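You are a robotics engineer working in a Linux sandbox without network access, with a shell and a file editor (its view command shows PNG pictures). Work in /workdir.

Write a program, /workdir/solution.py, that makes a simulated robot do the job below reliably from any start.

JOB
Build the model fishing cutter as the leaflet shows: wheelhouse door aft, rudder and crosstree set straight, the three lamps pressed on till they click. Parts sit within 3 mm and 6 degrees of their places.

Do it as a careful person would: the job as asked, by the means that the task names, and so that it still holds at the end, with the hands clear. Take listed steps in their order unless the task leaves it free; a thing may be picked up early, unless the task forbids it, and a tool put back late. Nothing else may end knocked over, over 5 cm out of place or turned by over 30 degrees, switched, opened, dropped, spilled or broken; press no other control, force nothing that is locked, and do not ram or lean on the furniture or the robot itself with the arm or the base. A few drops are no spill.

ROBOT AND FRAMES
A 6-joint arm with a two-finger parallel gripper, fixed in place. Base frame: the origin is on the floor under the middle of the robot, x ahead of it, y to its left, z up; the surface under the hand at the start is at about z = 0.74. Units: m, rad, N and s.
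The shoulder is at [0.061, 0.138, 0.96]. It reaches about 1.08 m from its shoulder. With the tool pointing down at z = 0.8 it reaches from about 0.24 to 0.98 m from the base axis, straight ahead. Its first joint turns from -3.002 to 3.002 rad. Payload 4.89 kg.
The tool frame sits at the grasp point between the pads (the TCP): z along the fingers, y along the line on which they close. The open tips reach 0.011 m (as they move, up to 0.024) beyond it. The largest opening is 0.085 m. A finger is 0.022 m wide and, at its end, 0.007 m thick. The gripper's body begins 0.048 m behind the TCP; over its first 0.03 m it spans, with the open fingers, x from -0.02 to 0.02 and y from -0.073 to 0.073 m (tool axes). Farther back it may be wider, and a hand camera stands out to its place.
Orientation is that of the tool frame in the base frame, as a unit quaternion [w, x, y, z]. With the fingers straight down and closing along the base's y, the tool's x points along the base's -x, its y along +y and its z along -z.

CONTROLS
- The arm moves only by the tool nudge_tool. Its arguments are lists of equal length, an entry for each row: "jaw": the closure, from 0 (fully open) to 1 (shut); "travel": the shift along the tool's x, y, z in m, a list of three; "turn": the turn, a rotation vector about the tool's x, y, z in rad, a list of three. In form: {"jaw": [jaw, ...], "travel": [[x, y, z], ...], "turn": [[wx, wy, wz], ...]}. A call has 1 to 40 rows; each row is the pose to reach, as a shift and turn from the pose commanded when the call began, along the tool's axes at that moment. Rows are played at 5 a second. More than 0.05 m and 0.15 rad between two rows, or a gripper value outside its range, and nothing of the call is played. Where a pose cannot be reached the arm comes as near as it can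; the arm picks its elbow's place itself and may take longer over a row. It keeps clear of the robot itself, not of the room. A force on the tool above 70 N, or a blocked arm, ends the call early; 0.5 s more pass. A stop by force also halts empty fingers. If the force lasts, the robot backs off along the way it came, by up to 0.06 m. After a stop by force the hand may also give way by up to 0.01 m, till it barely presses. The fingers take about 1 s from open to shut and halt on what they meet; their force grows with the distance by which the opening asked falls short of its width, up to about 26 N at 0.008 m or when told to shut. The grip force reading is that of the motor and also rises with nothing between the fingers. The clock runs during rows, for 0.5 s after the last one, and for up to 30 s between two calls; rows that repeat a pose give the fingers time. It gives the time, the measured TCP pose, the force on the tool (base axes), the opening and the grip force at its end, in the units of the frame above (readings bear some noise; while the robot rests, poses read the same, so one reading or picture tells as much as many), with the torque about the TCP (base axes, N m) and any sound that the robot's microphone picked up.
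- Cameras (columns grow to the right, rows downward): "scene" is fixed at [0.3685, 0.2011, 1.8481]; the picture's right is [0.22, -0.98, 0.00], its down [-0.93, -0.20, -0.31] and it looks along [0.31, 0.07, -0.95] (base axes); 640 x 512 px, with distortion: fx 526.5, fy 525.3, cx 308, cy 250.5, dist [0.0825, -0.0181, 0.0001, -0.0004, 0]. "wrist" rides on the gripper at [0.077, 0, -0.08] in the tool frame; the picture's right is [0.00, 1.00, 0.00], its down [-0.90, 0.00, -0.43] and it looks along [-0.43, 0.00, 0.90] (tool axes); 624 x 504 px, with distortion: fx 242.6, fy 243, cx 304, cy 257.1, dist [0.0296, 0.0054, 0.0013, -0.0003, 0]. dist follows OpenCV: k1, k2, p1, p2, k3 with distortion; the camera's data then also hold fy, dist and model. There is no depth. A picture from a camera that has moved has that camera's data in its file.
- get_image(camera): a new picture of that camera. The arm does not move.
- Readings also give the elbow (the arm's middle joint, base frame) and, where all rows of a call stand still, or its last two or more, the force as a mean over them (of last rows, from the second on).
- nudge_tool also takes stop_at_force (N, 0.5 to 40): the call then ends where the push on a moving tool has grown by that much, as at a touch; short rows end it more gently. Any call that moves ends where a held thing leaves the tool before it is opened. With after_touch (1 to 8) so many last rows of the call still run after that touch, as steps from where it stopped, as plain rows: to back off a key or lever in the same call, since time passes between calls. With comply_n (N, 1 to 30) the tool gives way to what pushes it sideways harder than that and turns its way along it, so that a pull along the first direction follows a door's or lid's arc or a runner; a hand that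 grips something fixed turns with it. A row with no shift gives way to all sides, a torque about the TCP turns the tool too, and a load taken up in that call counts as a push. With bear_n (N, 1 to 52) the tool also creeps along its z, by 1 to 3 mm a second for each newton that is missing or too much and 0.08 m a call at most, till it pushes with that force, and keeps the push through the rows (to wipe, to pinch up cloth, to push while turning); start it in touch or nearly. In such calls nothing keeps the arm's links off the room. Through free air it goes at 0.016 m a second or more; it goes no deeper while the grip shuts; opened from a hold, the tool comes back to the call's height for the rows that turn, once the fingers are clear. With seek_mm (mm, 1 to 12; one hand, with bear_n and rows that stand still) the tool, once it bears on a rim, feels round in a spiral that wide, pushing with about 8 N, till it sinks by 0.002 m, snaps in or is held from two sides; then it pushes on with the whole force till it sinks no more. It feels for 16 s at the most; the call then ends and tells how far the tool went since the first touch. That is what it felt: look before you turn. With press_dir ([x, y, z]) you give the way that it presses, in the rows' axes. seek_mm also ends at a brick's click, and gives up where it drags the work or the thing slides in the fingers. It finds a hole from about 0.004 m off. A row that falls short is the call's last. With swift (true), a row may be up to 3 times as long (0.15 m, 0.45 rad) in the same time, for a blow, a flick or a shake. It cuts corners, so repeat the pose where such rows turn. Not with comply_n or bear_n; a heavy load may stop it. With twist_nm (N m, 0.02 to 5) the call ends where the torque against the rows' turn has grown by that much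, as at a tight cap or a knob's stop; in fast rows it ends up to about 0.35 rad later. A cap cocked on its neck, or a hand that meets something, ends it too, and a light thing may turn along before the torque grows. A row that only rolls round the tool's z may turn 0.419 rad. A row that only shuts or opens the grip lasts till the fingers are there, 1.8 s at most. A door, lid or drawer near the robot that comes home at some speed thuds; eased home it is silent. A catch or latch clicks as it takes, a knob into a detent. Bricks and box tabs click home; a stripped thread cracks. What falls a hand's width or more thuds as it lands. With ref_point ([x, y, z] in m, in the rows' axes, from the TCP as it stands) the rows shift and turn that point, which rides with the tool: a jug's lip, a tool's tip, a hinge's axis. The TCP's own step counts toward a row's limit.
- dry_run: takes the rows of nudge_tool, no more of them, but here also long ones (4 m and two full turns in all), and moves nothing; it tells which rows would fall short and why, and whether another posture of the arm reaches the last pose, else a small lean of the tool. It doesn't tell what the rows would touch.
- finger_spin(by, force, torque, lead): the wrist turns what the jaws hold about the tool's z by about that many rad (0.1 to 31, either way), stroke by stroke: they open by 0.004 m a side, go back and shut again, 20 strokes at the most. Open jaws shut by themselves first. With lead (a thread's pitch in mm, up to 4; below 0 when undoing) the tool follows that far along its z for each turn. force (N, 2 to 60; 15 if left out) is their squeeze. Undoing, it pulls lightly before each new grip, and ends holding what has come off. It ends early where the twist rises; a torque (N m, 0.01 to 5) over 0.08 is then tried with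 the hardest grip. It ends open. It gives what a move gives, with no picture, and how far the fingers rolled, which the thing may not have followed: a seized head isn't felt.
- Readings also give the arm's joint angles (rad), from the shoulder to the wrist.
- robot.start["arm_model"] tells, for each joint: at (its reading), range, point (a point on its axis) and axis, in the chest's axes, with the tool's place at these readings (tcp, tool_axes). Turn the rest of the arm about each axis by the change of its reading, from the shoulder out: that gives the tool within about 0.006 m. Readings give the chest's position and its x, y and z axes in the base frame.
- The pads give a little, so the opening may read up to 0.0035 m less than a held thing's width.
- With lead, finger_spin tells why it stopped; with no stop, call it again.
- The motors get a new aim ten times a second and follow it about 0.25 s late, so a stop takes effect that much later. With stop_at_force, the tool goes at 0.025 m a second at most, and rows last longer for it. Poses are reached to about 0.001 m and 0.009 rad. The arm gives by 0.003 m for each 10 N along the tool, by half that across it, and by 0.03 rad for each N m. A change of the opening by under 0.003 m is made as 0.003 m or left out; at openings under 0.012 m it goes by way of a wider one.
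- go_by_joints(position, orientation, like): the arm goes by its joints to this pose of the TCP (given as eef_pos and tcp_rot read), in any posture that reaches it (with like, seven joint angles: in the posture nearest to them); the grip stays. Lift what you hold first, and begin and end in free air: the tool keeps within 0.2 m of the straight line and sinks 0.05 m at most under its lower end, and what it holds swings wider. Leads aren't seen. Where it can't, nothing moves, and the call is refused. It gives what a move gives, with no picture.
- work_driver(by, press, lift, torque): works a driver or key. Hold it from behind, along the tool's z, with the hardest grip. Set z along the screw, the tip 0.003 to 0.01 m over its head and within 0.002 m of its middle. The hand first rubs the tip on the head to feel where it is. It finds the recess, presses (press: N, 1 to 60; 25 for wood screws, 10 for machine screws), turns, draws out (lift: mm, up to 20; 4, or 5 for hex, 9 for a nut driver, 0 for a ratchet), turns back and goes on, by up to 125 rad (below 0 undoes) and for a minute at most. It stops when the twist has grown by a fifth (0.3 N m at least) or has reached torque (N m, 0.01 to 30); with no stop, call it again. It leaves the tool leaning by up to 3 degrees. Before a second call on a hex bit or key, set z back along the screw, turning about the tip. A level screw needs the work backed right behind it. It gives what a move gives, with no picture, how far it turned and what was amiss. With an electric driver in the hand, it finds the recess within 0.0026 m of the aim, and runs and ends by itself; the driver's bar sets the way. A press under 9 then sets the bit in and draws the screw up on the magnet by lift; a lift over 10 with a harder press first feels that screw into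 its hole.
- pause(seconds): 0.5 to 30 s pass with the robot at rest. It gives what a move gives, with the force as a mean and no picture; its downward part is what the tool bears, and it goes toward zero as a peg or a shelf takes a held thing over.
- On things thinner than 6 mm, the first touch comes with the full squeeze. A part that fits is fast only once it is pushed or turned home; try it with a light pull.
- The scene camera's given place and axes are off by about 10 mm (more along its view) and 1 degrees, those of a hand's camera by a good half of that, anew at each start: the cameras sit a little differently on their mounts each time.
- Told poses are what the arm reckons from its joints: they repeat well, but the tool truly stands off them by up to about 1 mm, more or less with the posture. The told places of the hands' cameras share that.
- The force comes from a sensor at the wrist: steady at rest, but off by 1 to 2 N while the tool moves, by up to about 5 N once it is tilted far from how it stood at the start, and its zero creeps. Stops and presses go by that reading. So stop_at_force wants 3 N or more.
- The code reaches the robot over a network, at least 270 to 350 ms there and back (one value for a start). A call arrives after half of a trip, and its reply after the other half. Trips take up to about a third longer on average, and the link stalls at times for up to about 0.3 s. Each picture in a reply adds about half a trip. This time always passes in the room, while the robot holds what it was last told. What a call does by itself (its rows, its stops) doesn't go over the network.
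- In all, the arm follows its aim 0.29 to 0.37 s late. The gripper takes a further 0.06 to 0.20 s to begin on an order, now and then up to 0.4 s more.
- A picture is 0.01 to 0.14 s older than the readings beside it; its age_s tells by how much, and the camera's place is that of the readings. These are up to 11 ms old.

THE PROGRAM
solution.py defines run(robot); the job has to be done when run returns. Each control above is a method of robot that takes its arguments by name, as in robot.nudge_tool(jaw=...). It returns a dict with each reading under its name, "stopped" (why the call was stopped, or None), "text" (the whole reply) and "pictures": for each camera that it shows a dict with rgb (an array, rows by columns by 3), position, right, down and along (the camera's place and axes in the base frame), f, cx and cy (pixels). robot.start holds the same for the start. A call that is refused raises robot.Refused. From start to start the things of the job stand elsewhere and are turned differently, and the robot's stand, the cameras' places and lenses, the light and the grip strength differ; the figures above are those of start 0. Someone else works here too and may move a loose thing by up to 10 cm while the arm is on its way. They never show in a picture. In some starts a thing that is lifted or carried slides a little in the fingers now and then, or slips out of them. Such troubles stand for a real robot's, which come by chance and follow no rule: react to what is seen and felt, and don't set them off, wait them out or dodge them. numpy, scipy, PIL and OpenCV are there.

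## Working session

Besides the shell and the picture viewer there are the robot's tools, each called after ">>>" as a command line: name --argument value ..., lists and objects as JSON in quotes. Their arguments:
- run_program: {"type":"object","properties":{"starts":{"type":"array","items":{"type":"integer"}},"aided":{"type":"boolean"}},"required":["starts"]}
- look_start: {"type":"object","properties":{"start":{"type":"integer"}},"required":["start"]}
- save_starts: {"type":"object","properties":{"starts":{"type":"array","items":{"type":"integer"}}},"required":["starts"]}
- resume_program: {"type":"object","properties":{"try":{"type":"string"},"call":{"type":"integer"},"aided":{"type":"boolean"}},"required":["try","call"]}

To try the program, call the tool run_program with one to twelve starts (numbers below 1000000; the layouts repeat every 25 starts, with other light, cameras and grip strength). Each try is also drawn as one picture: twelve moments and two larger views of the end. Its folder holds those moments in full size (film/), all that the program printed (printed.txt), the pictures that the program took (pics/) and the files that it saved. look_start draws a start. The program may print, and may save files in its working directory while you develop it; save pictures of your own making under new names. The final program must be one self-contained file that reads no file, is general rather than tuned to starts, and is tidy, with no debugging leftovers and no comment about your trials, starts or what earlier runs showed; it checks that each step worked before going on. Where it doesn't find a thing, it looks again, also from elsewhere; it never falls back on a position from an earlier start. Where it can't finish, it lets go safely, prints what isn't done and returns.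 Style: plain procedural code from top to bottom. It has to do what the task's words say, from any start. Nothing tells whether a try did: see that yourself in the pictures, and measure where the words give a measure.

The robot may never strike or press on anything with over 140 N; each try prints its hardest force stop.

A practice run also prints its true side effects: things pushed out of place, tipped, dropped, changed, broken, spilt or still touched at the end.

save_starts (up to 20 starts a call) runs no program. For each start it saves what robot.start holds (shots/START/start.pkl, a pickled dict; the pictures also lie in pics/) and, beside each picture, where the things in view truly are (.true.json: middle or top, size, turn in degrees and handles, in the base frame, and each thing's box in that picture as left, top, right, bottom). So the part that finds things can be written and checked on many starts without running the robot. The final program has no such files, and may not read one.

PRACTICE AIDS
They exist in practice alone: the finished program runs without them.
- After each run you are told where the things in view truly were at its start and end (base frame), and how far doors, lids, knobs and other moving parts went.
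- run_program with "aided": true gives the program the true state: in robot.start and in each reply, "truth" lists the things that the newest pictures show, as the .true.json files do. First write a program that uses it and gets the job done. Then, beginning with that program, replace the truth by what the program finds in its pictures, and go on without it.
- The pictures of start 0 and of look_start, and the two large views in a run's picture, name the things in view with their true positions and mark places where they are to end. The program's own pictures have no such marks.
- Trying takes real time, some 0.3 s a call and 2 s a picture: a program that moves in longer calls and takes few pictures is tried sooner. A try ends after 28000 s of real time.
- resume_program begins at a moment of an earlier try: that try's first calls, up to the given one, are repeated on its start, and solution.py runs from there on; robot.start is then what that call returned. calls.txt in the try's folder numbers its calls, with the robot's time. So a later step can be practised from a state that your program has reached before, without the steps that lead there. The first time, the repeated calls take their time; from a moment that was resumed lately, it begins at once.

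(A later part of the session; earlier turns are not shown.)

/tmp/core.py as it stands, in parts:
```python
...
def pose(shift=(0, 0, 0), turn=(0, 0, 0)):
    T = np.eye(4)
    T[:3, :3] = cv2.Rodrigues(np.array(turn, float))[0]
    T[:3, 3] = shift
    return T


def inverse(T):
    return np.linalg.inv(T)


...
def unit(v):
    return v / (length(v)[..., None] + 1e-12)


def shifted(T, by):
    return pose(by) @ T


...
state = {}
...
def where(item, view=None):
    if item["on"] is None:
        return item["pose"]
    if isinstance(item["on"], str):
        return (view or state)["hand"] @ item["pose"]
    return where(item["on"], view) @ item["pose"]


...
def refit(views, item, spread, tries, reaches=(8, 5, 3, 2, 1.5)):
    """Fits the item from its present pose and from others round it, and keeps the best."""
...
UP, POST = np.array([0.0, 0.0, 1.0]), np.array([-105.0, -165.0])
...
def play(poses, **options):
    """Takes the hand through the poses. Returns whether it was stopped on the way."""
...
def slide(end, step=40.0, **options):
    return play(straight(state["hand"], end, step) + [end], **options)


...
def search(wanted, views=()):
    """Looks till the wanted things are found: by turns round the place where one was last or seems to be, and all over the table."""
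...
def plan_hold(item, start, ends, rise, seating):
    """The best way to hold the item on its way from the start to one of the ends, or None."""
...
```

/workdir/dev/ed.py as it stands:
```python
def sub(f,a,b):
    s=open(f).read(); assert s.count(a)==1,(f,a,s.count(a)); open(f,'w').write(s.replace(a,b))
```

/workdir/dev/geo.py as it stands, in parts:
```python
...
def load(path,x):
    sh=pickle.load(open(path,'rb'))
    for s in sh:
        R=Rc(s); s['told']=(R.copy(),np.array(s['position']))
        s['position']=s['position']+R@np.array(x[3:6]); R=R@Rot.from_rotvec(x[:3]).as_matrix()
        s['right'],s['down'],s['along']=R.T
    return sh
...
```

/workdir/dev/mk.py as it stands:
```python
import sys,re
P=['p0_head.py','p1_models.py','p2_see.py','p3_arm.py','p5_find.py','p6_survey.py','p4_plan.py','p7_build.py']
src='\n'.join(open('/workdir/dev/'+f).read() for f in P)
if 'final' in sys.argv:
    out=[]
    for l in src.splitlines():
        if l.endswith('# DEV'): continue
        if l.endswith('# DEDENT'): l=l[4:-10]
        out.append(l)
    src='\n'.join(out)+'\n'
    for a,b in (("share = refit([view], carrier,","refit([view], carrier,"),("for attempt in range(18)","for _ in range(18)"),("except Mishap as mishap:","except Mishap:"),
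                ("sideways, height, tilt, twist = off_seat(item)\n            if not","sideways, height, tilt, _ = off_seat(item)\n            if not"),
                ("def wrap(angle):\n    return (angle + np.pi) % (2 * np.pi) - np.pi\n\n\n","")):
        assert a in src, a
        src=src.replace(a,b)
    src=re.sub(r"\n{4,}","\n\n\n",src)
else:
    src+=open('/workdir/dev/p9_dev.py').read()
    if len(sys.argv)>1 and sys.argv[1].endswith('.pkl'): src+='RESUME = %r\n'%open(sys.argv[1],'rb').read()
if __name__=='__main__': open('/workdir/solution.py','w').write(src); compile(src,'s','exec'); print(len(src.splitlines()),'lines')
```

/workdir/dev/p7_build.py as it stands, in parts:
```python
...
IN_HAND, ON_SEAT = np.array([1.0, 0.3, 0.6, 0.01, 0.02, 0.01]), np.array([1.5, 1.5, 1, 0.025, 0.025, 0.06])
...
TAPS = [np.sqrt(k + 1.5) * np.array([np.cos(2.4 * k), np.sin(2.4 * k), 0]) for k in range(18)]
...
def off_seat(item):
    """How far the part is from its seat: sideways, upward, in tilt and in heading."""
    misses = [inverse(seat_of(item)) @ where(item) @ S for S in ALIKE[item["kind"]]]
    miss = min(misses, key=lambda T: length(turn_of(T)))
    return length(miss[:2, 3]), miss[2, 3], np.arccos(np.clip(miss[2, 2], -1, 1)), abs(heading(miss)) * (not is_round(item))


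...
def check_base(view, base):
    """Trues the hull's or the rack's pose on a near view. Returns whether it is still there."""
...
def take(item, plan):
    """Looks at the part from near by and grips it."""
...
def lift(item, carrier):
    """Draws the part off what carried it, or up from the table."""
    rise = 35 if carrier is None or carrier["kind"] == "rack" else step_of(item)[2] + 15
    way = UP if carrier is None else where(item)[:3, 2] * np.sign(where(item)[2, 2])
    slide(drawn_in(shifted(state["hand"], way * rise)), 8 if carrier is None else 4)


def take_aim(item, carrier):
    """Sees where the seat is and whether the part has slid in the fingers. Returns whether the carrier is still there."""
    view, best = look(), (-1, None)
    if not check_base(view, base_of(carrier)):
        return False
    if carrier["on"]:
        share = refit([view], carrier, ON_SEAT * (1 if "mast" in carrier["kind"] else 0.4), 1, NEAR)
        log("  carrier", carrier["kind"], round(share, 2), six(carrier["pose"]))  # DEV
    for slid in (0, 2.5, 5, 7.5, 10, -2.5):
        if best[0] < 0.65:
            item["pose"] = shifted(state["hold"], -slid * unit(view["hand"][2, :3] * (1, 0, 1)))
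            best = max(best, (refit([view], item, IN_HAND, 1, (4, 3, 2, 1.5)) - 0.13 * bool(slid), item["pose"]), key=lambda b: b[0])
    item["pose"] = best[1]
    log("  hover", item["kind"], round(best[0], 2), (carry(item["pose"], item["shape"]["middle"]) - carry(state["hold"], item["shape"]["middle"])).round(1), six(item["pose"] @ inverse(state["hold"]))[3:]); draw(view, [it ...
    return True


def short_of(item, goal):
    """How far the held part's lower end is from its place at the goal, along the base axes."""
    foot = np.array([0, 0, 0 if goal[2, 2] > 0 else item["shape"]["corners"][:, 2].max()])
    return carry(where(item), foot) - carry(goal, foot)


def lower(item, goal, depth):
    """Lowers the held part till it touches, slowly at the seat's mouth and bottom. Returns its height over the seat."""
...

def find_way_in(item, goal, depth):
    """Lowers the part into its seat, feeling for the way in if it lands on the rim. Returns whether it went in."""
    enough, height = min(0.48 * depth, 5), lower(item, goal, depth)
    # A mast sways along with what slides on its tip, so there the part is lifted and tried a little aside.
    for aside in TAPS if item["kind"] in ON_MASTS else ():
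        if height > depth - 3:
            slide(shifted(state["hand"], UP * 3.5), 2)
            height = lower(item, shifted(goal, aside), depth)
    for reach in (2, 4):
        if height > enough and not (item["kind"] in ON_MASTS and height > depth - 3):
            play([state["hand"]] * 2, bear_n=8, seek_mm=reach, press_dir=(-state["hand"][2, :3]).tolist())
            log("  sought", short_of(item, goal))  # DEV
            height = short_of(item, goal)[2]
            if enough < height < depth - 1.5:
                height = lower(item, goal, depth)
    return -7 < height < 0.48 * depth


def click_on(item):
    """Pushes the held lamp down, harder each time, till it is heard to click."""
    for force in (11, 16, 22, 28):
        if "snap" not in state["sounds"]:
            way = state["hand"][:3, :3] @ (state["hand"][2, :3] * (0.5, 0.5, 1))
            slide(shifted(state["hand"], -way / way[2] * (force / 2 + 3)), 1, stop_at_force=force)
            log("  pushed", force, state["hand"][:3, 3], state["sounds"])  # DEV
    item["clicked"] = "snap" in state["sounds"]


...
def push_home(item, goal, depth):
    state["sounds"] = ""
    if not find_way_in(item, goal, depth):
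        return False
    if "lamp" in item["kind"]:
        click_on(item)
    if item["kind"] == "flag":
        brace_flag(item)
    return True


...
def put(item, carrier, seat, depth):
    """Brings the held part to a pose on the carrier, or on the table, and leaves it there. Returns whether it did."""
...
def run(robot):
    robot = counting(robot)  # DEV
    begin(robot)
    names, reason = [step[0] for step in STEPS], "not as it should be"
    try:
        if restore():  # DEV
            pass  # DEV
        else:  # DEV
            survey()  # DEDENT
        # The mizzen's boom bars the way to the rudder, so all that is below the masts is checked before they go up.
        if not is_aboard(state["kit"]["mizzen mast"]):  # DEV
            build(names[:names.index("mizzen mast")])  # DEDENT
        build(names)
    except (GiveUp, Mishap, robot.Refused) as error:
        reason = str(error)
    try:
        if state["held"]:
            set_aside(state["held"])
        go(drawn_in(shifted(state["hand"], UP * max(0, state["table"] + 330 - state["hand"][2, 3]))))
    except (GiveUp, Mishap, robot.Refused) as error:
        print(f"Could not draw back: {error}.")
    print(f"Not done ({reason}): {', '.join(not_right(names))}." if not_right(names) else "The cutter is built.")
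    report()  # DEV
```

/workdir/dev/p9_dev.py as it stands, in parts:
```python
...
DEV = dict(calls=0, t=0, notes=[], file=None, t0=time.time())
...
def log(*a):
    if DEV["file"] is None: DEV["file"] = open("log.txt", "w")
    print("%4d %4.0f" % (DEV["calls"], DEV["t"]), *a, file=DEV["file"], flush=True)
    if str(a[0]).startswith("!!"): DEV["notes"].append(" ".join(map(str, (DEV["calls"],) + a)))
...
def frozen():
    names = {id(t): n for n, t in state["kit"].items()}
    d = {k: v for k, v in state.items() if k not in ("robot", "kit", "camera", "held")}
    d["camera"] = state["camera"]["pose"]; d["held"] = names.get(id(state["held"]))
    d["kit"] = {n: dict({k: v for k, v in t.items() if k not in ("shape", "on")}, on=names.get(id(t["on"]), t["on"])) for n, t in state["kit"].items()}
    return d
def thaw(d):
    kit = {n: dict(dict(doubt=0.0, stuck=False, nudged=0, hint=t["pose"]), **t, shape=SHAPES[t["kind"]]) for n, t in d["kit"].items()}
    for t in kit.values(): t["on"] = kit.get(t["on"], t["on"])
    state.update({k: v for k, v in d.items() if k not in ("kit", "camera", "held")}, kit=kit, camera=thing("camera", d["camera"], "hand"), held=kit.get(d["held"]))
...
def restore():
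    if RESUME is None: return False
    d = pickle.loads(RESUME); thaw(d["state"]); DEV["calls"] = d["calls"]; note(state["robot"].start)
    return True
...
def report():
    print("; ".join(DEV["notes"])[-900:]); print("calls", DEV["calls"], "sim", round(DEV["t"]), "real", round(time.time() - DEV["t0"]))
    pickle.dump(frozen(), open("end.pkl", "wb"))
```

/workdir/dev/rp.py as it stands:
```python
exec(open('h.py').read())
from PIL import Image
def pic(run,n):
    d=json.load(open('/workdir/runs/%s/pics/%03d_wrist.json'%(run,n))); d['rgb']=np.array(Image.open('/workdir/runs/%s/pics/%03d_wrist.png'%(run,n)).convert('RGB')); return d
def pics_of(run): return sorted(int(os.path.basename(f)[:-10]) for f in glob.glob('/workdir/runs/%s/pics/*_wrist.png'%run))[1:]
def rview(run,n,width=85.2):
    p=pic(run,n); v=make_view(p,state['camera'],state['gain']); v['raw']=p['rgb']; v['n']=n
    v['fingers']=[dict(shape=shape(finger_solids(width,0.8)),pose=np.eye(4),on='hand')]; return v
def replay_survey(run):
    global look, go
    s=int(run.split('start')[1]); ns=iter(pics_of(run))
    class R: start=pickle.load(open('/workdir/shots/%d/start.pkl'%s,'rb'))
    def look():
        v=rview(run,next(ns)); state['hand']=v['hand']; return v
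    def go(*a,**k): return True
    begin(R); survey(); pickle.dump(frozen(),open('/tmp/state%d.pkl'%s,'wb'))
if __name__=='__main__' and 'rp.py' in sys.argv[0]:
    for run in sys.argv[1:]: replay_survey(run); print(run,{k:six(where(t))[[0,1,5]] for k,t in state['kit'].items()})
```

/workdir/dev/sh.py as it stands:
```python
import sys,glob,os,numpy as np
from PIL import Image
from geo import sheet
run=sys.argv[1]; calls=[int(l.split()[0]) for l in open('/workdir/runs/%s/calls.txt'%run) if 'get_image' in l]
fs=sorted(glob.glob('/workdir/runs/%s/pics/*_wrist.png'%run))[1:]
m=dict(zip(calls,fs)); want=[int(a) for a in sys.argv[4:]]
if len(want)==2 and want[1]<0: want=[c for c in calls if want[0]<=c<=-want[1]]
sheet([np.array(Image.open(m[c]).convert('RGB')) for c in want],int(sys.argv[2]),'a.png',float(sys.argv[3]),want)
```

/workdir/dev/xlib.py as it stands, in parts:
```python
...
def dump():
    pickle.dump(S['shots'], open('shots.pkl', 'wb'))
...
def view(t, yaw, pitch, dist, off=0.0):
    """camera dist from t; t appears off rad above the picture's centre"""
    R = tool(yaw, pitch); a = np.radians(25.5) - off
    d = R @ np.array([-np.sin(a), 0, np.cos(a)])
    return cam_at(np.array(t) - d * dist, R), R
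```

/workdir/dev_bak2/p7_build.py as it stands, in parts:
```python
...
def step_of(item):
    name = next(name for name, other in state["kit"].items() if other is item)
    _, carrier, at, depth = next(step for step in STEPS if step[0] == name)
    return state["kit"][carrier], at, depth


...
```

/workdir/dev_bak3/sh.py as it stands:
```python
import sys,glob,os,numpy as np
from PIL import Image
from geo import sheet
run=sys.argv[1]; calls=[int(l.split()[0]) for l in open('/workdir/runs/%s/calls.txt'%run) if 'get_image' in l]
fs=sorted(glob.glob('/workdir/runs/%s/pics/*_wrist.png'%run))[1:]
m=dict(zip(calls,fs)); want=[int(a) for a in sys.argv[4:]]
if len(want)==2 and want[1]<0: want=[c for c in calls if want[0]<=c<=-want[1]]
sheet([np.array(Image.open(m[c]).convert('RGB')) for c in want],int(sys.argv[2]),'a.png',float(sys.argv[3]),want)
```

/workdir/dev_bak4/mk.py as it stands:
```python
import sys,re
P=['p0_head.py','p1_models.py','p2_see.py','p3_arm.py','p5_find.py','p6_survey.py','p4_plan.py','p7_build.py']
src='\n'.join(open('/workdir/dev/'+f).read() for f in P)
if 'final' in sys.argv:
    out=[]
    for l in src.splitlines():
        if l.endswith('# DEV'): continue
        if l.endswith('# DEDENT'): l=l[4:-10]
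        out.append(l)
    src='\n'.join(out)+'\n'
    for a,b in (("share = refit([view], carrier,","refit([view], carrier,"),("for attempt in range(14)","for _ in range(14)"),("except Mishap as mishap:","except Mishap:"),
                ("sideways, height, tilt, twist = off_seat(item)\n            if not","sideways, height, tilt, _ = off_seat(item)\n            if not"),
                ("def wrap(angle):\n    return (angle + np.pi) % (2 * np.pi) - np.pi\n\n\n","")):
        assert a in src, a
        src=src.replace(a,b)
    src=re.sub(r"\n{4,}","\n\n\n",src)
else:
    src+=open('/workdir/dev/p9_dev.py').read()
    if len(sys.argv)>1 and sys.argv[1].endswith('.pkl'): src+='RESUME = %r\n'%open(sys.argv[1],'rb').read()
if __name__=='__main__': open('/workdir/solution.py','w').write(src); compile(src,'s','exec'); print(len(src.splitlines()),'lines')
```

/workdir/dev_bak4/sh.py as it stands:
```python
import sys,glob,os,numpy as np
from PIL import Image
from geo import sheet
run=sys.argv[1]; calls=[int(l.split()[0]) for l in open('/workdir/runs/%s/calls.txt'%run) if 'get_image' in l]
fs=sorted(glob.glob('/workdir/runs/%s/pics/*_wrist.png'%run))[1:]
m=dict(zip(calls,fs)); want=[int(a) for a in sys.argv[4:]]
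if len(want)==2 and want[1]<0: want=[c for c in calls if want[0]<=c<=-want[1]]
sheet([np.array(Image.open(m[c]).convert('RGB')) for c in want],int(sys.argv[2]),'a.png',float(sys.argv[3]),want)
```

View /workdir/v/a.png

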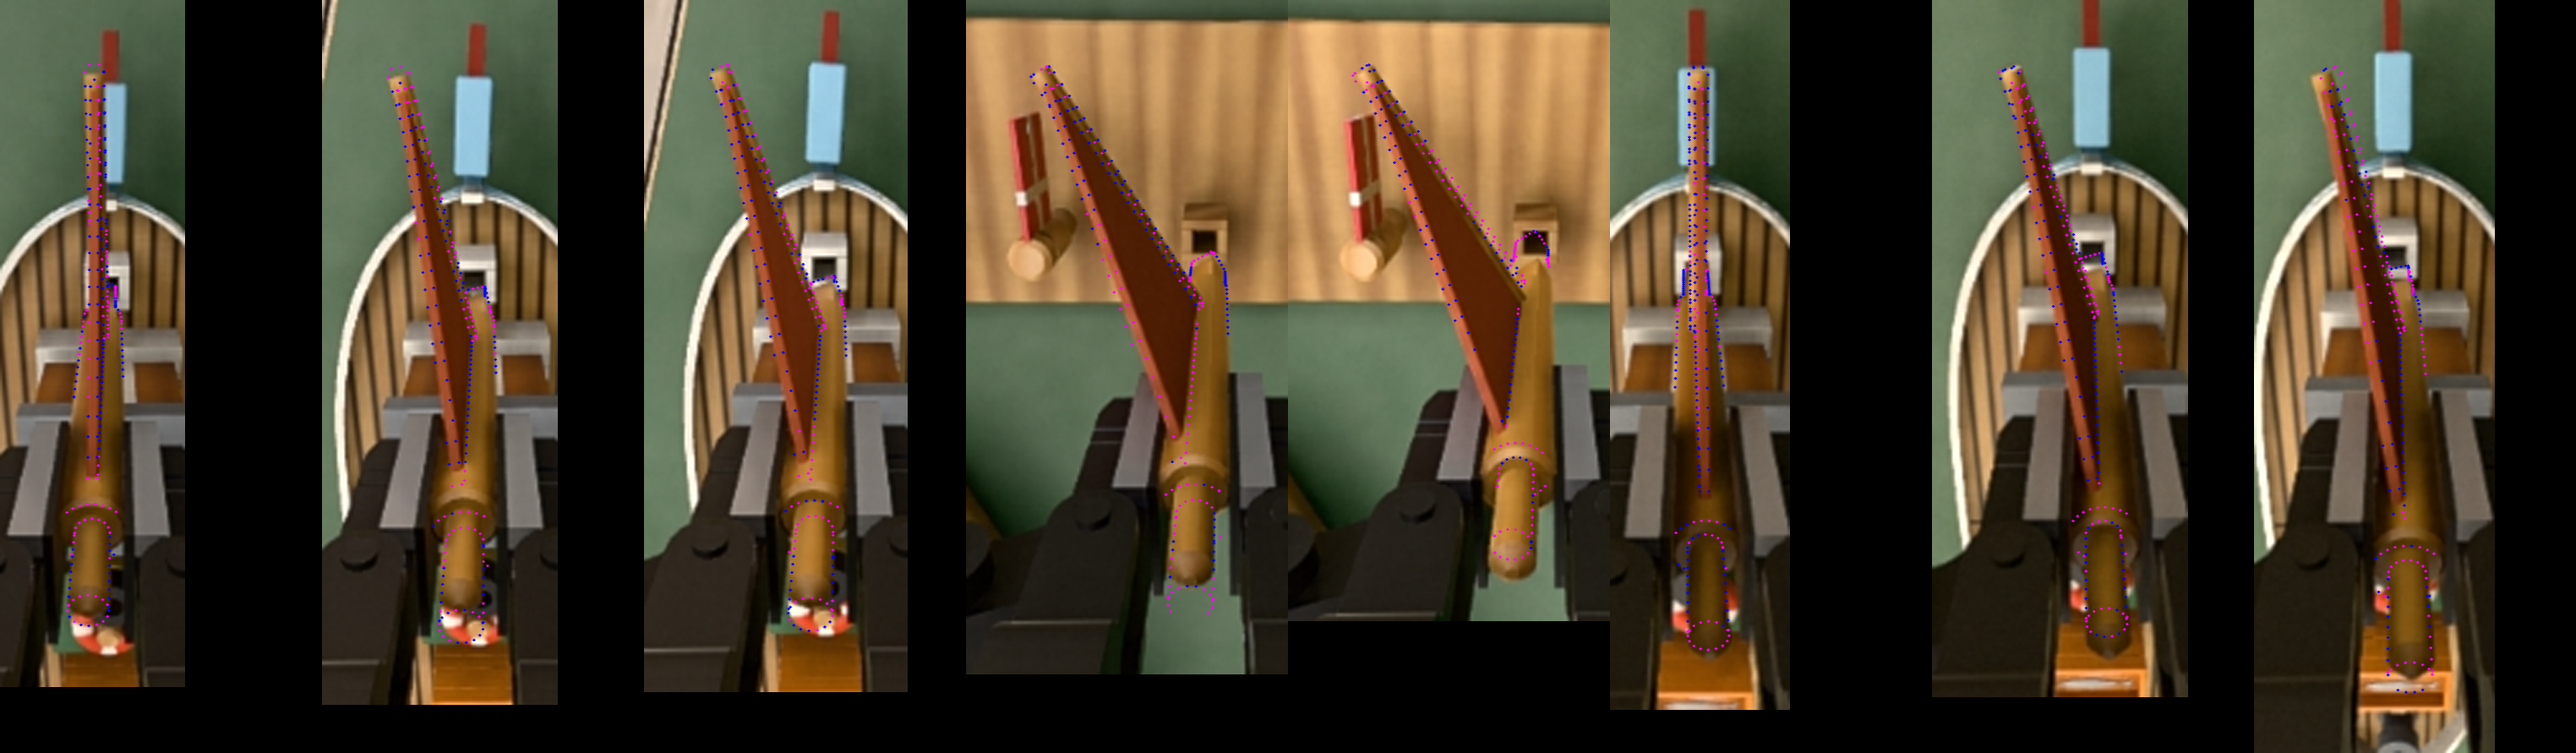

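```bash
cd /workdir; cp -r dev dev_bak5; cd dev; cat > e80.py <<'E'
from ed import sub
sub('p7_build.py','''    for slid in (0, 2.5, 5, 7.5, 10, -2.5):
        if best[0] < 0.65:
            item["pose"] = shifted(state["hold"], -slid * unit(view["hand"][2, :3] * (1, 0, 1)))
            best = max(best, (refit([view], item, IN_HAND, 1, (4, 3, 2, 1.5)) - 0.13 * bool(slid), item["pose"]), key=lambda b: b[0])
''','''    spins = np.linspace(-0.38, 0.38, 20) if item["kind"] == "mizzen mast" else ()
    for slid, spin in [(slid, 0) for slid in (0, 2.5, 5, 7.5, 10, -2.5)] + [(0, spin) for spin in spins]:
        if best[0] < 0.65:
            item["pose"] = shifted(state["hold"], -slid * unit(view["hand"][2, :3] * (1, 0, 1))) @ pose(turn=(0, 0, spin))
            share = refit([view], item, IN_HAND, 1, (4, 3, 2, 1.5)) - 0.13 * bool(slid) - 0.05 * bool(spin)
            best = max(best, (share, item["pose"]), key=lambda b: b[0])
''')
sub('p7_build.py','''def click_on(item):
''','''def step_mizzen(item, goal, depth):
    """Feels for the way in with the mizzen's square foot, which has little play. Returns whether it went in."""
    height = rim = lower(item, goal, depth)
    for aside in TAPS:
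        if height > depth / 2:
            slide(shifted(state["hand"], UP * (depth + 2.5 - height)), 2)
            height = rim = lower(item, shifted(goal, 0.3 * aside), depth)
    if height > depth / 2:
        slide(shifted(state["hand"], UP * (depth + 2.5 - height)), 2)
        lower(item, goal, depth)
    if height > 5:
        height = seek(item, goal, depth, 2)
    if height > depth / 2:
        # Sliding on the rim turns the round shaft in the fingers and drives it up in them, so it has to be aimed anew.
        item["pose"] = state["hold"] = shifted(item["pose"], (rim - height) * state["hand"][2, :3])
    return -7 < height < depth / 2


def click_on(item):
''')
sub('p7_build.py','''            play([state["hand"]] * 2, bear_n=8, seek_mm=reach, press_dir=(-state["hand"][2, :3]).tolist())
            log("  sought", short_of(item, goal))  # DEV
            height = short_of(item, goal)[2]
            if enough < height < depth - 1.5:
                height = lower(item, goal, depth)
    return''','''            height = seek(item, goal, depth, reach)
    return''')
sub('p7_build.py','''def find_way_in(item, goal, depth):
''','''def seek(item, goal, depth, reach):
    """Slides the held part round on the rim till it sinks in. Returns its height over the seat."""
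    play([state["hand"]] * 2, bear_n=8, seek_mm=reach, press_dir=(-state["hand"][2, :3]).tolist())
    log("  sought", short_of(item, goal))  # DEV
    height = short_of(item, goal)[2]
    return lower(item, goal, depth) if min(0.48 * depth, 5) < height < depth - 1.5 else height


def find_way_in(item, goal, depth):
''')
sub('p7_build.py','''    if not find_way_in(item, goal, depth):
''','''    if not (step_mizzen if item["kind"] == "mizzen mast" else find_way_in)(item, goal, depth):
''')
sub('p7_build.py','''        if restore():  # DEV
            pass  # DEV
''','''        if restore():  # DEV
            if state["held"]:  # DEV
                return trial()  # DEV
''')
open('p9_dev.py','a').write('''def trial():
    item = state["held"]; carrier, at, depth = step_of(item); res = []
    for k in range(TRIALS):
        c0 = DEV["calls"]; ok = put(item, carrier, pose(at), depth); res.append((ok, DEV["calls"] - c0, np.round(off_seat(item), 2).tolist())); log("TRIAL", res[-1])
        if not ok or k == TRIALS - 1: break
        plan = plan_hold(item, where(item), [where(item)], depth, True); take(item, plan); lift(item, carrier)
    print(res); report()
TRIALS = 5
''')
E
python e80.py; cat > t65.py <<'E'
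exec(open('rp.py').read())
thaw(pickle.load(open('/tmp/st95.pkl','rb'))); K=state['kit']; it=K['mizzen mast']
run='032_start95'
calls=[int(l.split()[0]) for l in open('/workdir/runs/%s/calls.txt'%run) if 'get_image' in l]
m=dict(zip(calls,pics_of(run)))
hold=inverse(pose((0,0,115.4),(0,np.pi,0)))
v=rview(run,m[331],11.3); check_base(v,K['hull'])
for c,sl in ((330,0),(339,4.0)):
    h=shifted(hold,(0,0,-sl)); it.update(pose=h,on='hand'); state.update(held=it,hold=h,grip=11.3,jaw=1.0)
    print(state['offset'])
    pickle.dump(dict(state=frozen(),name='mizzen mast',calls=c),open('/tmp/r95_%d.pkl'%c,'wb'))
E
python t65.py; python mk.py /tmp/r95_339.pkl
```

```text
  base hull 0.79 [-0.45 -0.13  0.1   0.    0.   -0.04]
[0. 0. 0.]
[0. 0. 0.]
2010 lines
```

>>> resume_program --try "032_start95" --call 339

```text
start 95: the program ran to its end; ended at 1393 s after 85 calls; force stops 0; side effects: none; picture: runs/034_start95/film.png
truly, at the start (base frame, m): cutter hull middle [0.569, -0.576, 0.821], turned -132.0 degrees; engine casing middle [0.368, -0.934, 0.76], turned 81.0 degrees; wheelhouse middle [0.332, -0.796, 0.76], turned -116.0 degrees; wheelhouse roof middle [0.529, -0.795, 0.744], turned 107.0 degrees; funnel middle [0.34, -0.513, 0.764], turned -128.0 degrees; fish hatch middle [0.2, -0.73, 0.755], turned 134.0 degrees; lifebuoy middle [0.669, -0.767, 0.745], turned 177.0 degrees; fish box middle [0.527, -0.362, 0.751], turned -85.0 degrees; fish box middle [0.173, -0.664, 0.751], turned 105.0 degrees; capstan middle [0.446, -0.359, 0.752], turned 168.0 degrees; main mast middle [0.823, -0.378, 0.822], turned -135.0 degrees; crosstree middle [0.221, -0.918, 0.744], turned -18.0 degrees; mizzen mast middle [0.807, -0.314, 0.82],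 turned -135.0 degrees; danish flag middle [0.757, -0.284, 0.782], turned -135.0 degrees; rudder middle [0.718, -0.243, 0.792], turned -135.0 degrees; red side lamp middle [0.441, -0.546, 0.747], turned 25.0 degrees
truly, at the end (base frame, m): cutter hull middle [0.503, -0.427, 0.821], turned -117.0 degrees; engine casing middle [0.539, -0.355, 0.842], turned -117.0 degrees; wheelhouse middle [0.548, -0.337, 0.862], turned -117.0 degrees; wheelhouse roof middle [0.548, -0.337, 0.886], turned -117.0 degrees; funnel middle [0.525, -0.384, 0.866], turned -146.0 degrees; fish hatch middle [0.499, -0.432, 0.842], turned 63.0 degrees; lifebuoy middle [0.5, -0.431, 0.848], turned -103.0 degrees; fish box middle [0.478, -0.477, 0.835], turned -117.0 degrees; fish box middle [0.478, -0.477, 0.853], turned 63.0 degrees; capstan middle [0.44, -0.552, 0.834], turned -158.0 degrees; main mast middle [0.823, -0.378, 0.822], turned -136.0 degrees; crosstree middle [0.221, -0.918, 0.744], turned -18.0 degrees; mizzen mast middle [0.587, -0.26, 0.891], turned -117.0 degrees; danish flag middle [0.758, -0.284, 0.782], turned -136.0 degrees; rudder middle [0.599, -0.237, 0.798], turned -120.0 degrees; red side lamp middle [0.562, -0.344, 0.904], turned 125.0 degrees
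[(True, 37, [0.87, 0.51, 0.03, 0.0]), (True, 7, [0.8, 0.64, 0.03, 0.01]), (True, 7, [1.32, 0.69, 0.03, 0.01]), (True, 7, [1.06, -0.0, 0.01, 0.01]), (True, 7, [0.8, 0.53, 0.01, 0.0])]

calls 424 sim 1392 real 1396
```

```bash
cd /workdir/runs/034_start95; grep -v "   play" log.txt | cut -c1-170
```

```text
 341 1204   base hull 0.73 [-0.64  0.08 -0.11  0.    0.    0.07]
 341 1204   hover mizzen mast 0.51 [-0.7 -6.8  0.1] [  0.65  -1.53 -12.57]
 343 1212   lowered [ 0.63  0.65 22.06]
 345 1216   lowered [-0.64  0.06 22.96]
 347 1219   lowered [ 0.18 -0.36 23.06]
 349 1222   lowered [-0.42  0.51 22.86]
 351 1226   lowered [ 0.24 -0.15 22.36]
 353 1230   lowered [ 0.42 -0.22 22.66]
 355 1233   lowered [-0.12  0.86 22.26]
 357 1237   lowered [ 0.54 -0.44 22.26]
 359 1241   lowered [-0.37 -0.36 23.16]
 361 1245   lowered [-0.54  0.74 21.66]
 363 1248   lowered [ 1.03  0.68 21.47]
 365 1252   lowered [-0.2  -0.53 23.17]
 367 1256   lowered [ 0.12  0.63 21.57]
 369 1260   lowered [-0.11 -0.1  22.97]
 371 1263   lowered [-0.58  0.4  22.46]
 373 1269   lowered [0.51 0.38 0.97]
 376 1274   base hull 0.89 [ 0.23 -0.01  0.15  0.    0.   -0.12]
 376 1274   confirm mizzen mast 0.65 [ 0.8   0.35  0.51 -0.02 -1.52  0.15]
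 376 1274 TRIAL (True, 37, [0.87, 0.51, 0.03, 0.0])
 376 1274   go [ 576. -285.  988.] height 984 spare 2.3 [8, 9]
 378 1277   base hull 0.89 [-0.16  0.03  0.06  0.    0.    0.02]
 378 1277   confirm mizzen mast 0.57 [-0.32  0.51  0.07  0.34  0.08  0.22]
 383 1289   base hull 0.89 [ 0.59 -0.29 -0.01  0.    0.   -0.03]
 383 1289   hover mizzen mast 0.55 [-0.   0.5  0.2] [-0.01 -0.64 -0.12]
 385 1299   lowered [ 0.32 -0.36  0.42]
 388 1303   base hull 0.87 [-0.39  0.11 -0.03  0.    0.    0.01]
 388 1303   confirm mizzen mast 0.59 [ 0.57  0.56  0.64  0.32 -1.54  0.39]
 388 1303 TRIAL (True, 7, [0.8, 0.64, 0.03, 0.01])
 388 1303   go [ 575. -284.  988.] height 988 spare 2.5 [8, 9]
 390 1306   base hull 0.88 [0.03 0.05 0.06 0.   0.   0.01]
 390 1306   confirm mizzen mast 0.56 [ 0.08 -0.23  0.34 -0.16 -0.35 -0.17]
 395 1318   base hull 0.89 [ 0.28  0.07  0.03  0.    0.   -0.04]
 395 1318   hover mizzen mast 0.53 [0.3 0.5 0.2] [-0.02 -0.21 -0.07]
 397 1328   lowered [ 0.26 -0.    1.29]
 400 1333   base hull 0.88 [-0.53 -0.02 -0.21  0.    0.    0.07]
 400 1333   confirm mizzen mast 0.55 [ 0.67  1.14  0.69  0.45 -1.67  0.62]
 400 1333 TRIAL (True, 7, [1.32, 0.69, 0.03, 0.01])
 400 1333   go [ 576. -284.  988.] height 988 spare 2.2 [9, 9]
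 402 1336   base hull 0.89 [ 0.36  0.12  0.16  0.    0.   -0.02]
 402 1336   confirm mizzen mast 0.55 [-0.07 -0.68  0.31 -0.32 -0.13 -0.42]
 407 1348   base hull 0.88 [ 0.07 -0.17 -0.01  0.    0.    0.04]
 407 1348   hover mizzen mast 0.58 [0.2 0.5 0.3] [ 0.17 -0.38  0.12]
 409 1358   lowered [ 0.58 -0.16  0.91]
 412 1363   base hull 0.84 [-0.2  -0.13 -0.1   0.    0.   -0.07]
 412 1363   confirm mizzen mast 0.48 [-0.28  1.02 -0.    0.36 -0.57  0.39]
 412 1363 TRIAL (True, 7, [1.06, -0.0, 0.01, 0.01])
 412 1363   go [ 575. -286.  988.] height 988 spare 3.5 [8, 9]
 414 1366   base hull 0.88 [ 0.15  0.23 -0.06  0.    0.   -0.01]
 414 1366   confirm mizzen mast 0.58 [ 1.31 -0.43  0.97 -0.29 -1.34 -0.03]
 419 1378   base hull 0.88 [ 0.22 -0.01  0.02  0.    0.    0.07]
 419 1378   hover mizzen mast 0.56 [0.4 0.5 0.2] [ 0.34 -0.13  0.46]
 421 1388   lowered [0.13 0.24 0.66]
 424 1392   base hull 0.86 [-0.35 -0.11 -0.11  0.    0.   -0.05]
 424 1392   confirm mizzen mast 0.5 [ 0.07  0.8   0.53  0.21 -0.53  0.17]
 424 1392 TRIAL (True, 7, [0.8, 0.53, 0.01, 0.0])
```

```bash
cd /workdir/runs; for r in 032_*; do echo $r $(tail -1 $r/calls.txt) seeks: $(awk '{t=$2; if(t-p>14 && $4=="nudge_tool") n++; p=t} END{print n}' $r/calls.txt); done; echo; for r in 029_* 031_*; do echo "$r: $(grep -c sought $r/log.txt) | $(grep '!!' $r/log.txt | grep -v haul | cut -c11-70 | tr '\n' ';')"; done
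```

```text
032_start87 459 1484.4 s nudge_tool seeks: 4
032_start88 387 1177.7 s nudge_tool seeks: 3
032_start89 392 1255.7 s nudge_tool seeks: 2
032_start90 425 1377.5 s nudge_tool seeks: 4
032_start91 414 1279.6 s nudge_tool seeks: 2
032_start92 359 1116.5 s nudge_tool seeks: 2
032_start93 448 1588.8 s nudge_tool seeks: 14
032_start94 387 1278.6 s nudge_tool seeks: 5
032_start95 668 2652.7 s nudge_tool seeks: 32
032_start96 362 1108.7 s nudge_tool seeks: 2
032_start97 406 1296.0 s nudge_tool seeks: 2
032_start98 391 1180.5 s nudge_tool seeks: 3

029_start17: 1 | !! mishap: the lifebuoy is not where it was;
029_start18: 4 | 
029_start19: 3 | !! mishap: the wheelhouse is not where it was;
029_start20: 1 | !! mishap: the red lamp is not where it was;
029_start21: 5 | !! mishap: the roof is not where it was;!! mishap: the box slipped out;
029_start22: 3 | 
029_start23: 1 | 
029_start24: 2 | 
031_start75: 3 | 
031_start76: 2 | !! mishap: the casing slipped out;!! mishap: the crosstree slipped out;
031_start77: 4 | 
031_start78: 1 | !! mishap: the roof is not where it was;
031_start79: 0 | 
031_start80: 1 | !! mishap: the roof slipped out;!! mishap: the fingers missed the roof;!! mishap: the roof slipped out;!! mishap: the roof slipped out;
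031_start81: 1 | 
031_start82: 8 | !! mishap: the mizzen mast is not where it was;!! mishap: the main mast slipped out;
031_start83: 3 | !! mishap: the capstan is not where it was;
031_start84: 2 | !! mishap: the box is not where it was;
031_start85: 2 | !! mishap: the casing slipped out;!! mishap: the fingers missed the roof;
031_start86: 0 | !! mishap: the casing is not where it was;
```

```bash
cd /workdir/runs; python - <<'E'
import glob,re,collections
st=collections.defaultdict(list)
for f in sorted(glob.glob('029_*/log.txt')+glob.glob('031_*/log.txt')):
    cur=None; cnt=collections.defaultdict(lambda: collections.Counter())
    for l in open(f):
        m=re.search(r'== (.*) attempt (\d+)',l)
        if m: cur=m.group(1); cnt[cur]['att']+=1
        elif cur:
            for k in ('hover','lowered','sought'):
                if '  '+k in l: cnt[cur][k]+=1
    for k,c in cnt.items(): st[k].append(c)
for k,cs in st.items():
    print('%-12s'%k,' hover',[c['hover'] for c in cs]); print('%-12s'%'','lowered',[c['lowered'] for c in cs]); print('%-12s'%'','sought',[c['sought'] for c in cs])
E
```

```text
casing        hover [1, 2, 1, 1, 1, 1, 1, 1, 1, 1, 1, 1, 1, 1, 1, 1, 1, 1, 1, 1]
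             lowered [2, 4, 1, 1, 2, 1, 1, 1, 1, 1, 1, 1, 1, 1, 1, 1, 2, 1, 1, 1]
             sought [0, 3, 0, 0, 0, 0, 0, 0, 0, 0, 0, 0, 0, 0, 0, 0, 0, 1, 0, 0]
rudder        hover [1, 1, 1, 1, 1, 1, 1, 1, 1, 1, 1, 1, 1, 1, 1, 1, 1, 1, 1, 1]
             lowered [1, 1, 2, 1, 1, 2, 1, 1, 1, 1, 1, 1, 1, 1, 1, 2, 1, 1, 1, 1]
             sought [0, 0, 1, 0, 0, 0, 0, 1, 0, 0, 0, 0, 0, 0, 0, 0, 0, 0, 0, 0]
wheelhouse    hover [1, 1, 1, 1, 1, 1, 1, 1, 1, 1, 1, 1, 1, 1, 1, 1, 1, 1, 1, 1]
             lowered [1, 1, 1, 1, 1, 1, 1, 1, 1, 1, 1, 1, 1, 1, 1, 1, 1, 1, 1, 1]
             sought [0, 0, 0, 0, 0, 0, 0, 0, 1, 0, 0, 0, 0, 0, 0, 0, 0, 0, 0, 0]
funnel        hover [1, 1, 1, 1, 1, 1, 1, 1, 1, 1, 1, 1, 1, 1, 1, 1, 1, 1, 1, 1]
             lowered [1, 1, 1, 1, 1, 1, 1, 1, 1, 1, 1, 1, 1, 1, 1, 1, 1, 1, 1, 1]
             sought [0, 0, 0, 0, 0, 0, 0, 0, 0, 0, 0, 0, 0, 0, 0, 0, 0, 0, 1, 0]
roof          hover [1, 1, 1, 1, 1, 1, 1, 1, 1, 1, 1, 1, 1, 1, 1, 1, 1, 1, 1, 1]
             lowered [1, 1, 1, 1, 1, 1, 1, 1, 1, 1, 1, 1, 1, 1, 1, 1, 1, 1, 1, 1]
             sought [0, 0, 0, 0, 0, 0, 0, 0, 0, 0, 0, 0, 0, 0, 0, 0, 0, 0, 0, 0]
green lamp    hover [1, 1, 1, 1, 1, 1, 1, 1, 1, 1, 1, 1, 1, 1, 1, 1, 1, 1, 1, 1]
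             lowered [3, 2, 2, 2, 2, 3, 2, 3, 3, 3, 2, 2, 2, 3, 3, 2, 2, 3, 3, 3]
             sought [0, 0, 0, 0, 1, 0, 0, 0, 0, 1, 1, 0, 0, 0, 0, 0, 0, 0, 0, 0]
red lamp      hover [1, 1, 1, 1, 1, 1, 1, 1, 1, 1, 1, 1, 1, 1, 1, 1, 1, 1, 1, 1]
             lowered [2, 3, 2, 2, 3, 3, 2, 3, 3, 2, 2, 2, 3, 2, 3, 2, 2, 2, 2, 2]
             sought [0, 0, 0, 0, 1, 1, 0, 0, 0, 0, 0, 0, 0, 0, 0, 0, 1, 0, 0, 0]
hatch         hover [1, 1, 1, 1, 1, 1, 1, 1, 1, 1, 1, 1, 1, 1, 1, 1, 1, 1, 1, 1]
             lowered [1, 1, 1, 1, 1, 1, 1, 1, 1, 1, 1, 1, 1, 1, 1, 1, 1, 1, 1, 1]
             sought [0, 0, 1, 0, 1, 0, 0, 0, 0, 0, 1, 0, 0, 0, 0, 1, 1, 0, 0, 0]
box           hover [2, 2, 2, 2, 2, 2, 2, 2, 2, 2, 2, 2, 2, 2, 2, 2, 2, 2, 2, 2]
             lowered [2, 2, 2, 2, 2, 2, 2, 2, 2, 2, 2, 2, 2, 2, 3, 2, 2, 2, 2, 2]
             sought [0, 0, 0, 0, 0, 0, 0, 0, 0, 0, 0, 0, 0, 1, 0, 0, 0, 0, 1, 0]
capstan       hover [1, 1, 1, 1, 1, 1, 1, 1, 1, 1, 1, 1, 1, 1, 1, 1, 1, 1, 1, 1]
             lowered [1, 1, 1, 1, 1, 1, 1, 1, 1, 1, 1, 1, 1, 1, 1, 1, 1, 1, 1, 1]
             sought [0, 0, 0, 0, 0, 0, 1, 1, 0, 0, 1, 0, 0, 0, 0, 0, 0, 0, 0, 0]
lifebuoy      hover [1, 1, 1, 1, 1, 1, 1, 1, 1, 1, 1, 1, 1, 1, 1, 1, 1, 1, 1, 1]
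             lowered [1, 1, 1, 1, 1, 1, 1, 1, 1, 1, 1, 1, 1, 1, 1, 1, 1, 1, 1, 1]
             sought [0, 0, 0, 0, 1, 0, 0, 0, 1, 0, 0, 0, 0, 0, 0, 0, 0, 0, 0, 0]
mizzen mast   hover [1, 1, 1, 1, 1, 1, 1, 1, 1, 1, 1, 1, 1, 1, 1, 5, 1, 1, 1, 1]
             lowered [1, 1, 1, 1, 1, 1, 1, 1, 1, 1, 1, 1, 1, 1, 1, 12, 1, 1, 1, 1]
             sought [1, 1, 1, 1, 1, 1, 0, 0, 1, 1, 1, 1, 0, 0, 1, 7, 1, 1, 0, 0]
main mast     hover [1, 1, 1, 1, 1, 1, 1, 1, 1, 1, 1, 1, 1, 1, 1, 1, 1, 1, 1, 1]
             lowered [1, 1, 1, 1, 1, 1, 1, 1, 1, 1, 1, 1, 1, 1, 1, 2, 1, 1, 1, 1]
             sought [0, 0, 0, 0, 0, 1, 0, 0, 0, 0, 0, 0, 0, 0, 0, 0, 0, 0, 0, 0]
flag          hover [1, 1, 1, 1, 1, 1, 1, 1, 1, 1, 1, 1, 1, 1, 1, 1, 1, 1, 1, 1]
             lowered [1, 1, 1, 1, 1, 1, 2, 1, 3, 2, 1, 2, 1, 1, 1, 1, 1, 2, 1, 1]
             sought [0, 0, 0, 0, 0, 0, 0, 0, 0, 0, 0, 0, 0, 0, 0, 0, 0, 0, 0, 0]
crosstree     hover [1, 1, 1, 1, 1, 1, 1, 1, 1, 1, 1, 1, 1, 1, 1, 1, 1, 1, 1, 1]
             lowered [1, 1, 1, 1, 1, 1, 1, 1, 1, 5, 1, 1, 1, 1, 1, 1, 1, 1, 1, 2]
             sought [0, 0, 0, 0, 0, 0, 0, 0, 0, 0, 0, 0, 0, 0, 0, 0, 0, 0, 0, 0]
yellow lamp   hover [1, 1, 1, 1, 1, 1, 1, 1, 1, 1, 1, 1, 1, 1, 1, 1, 1, 1, 1, 1]
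             lowered [2, 3, 2, 2, 2, 2, 3, 2, 2, 2, 2, 2, 2, 2, 2, 3, 2, 2, 2, 3]
             sought [0, 0, 0, 0, 0, 0, 0, 0, 0, 0, 0, 0, 0, 0, 0, 0, 0, 0, 0, 0]
```

```bash
cd /workdir/dev; awk '{t=$2; if(t-p>14 && $4=="nudge_tool") printf "%s(%.0f) ", $1, t-p; p=t}' ../runs/032_start93/calls.txt; echo; L=$(awk '{t=$2; if($4=="get_image") g=$1; if(t-p>14 && $4=="nudge_tool") print g; p=t}' ../runs/032_start93/calls.txt | uniq | tr '\n' ' '); echo $L; python sh.py 032_start93 4 0.7 $L
```

```text
23(39) 69(31) 108(19) 135(18) 276(18) 278(18) 285(18) 287(18) 294(18) 296(18) 304(18) 306(18) 313(15) 327(23) 
22 68 105 132 273 282 291 301 310 326
```

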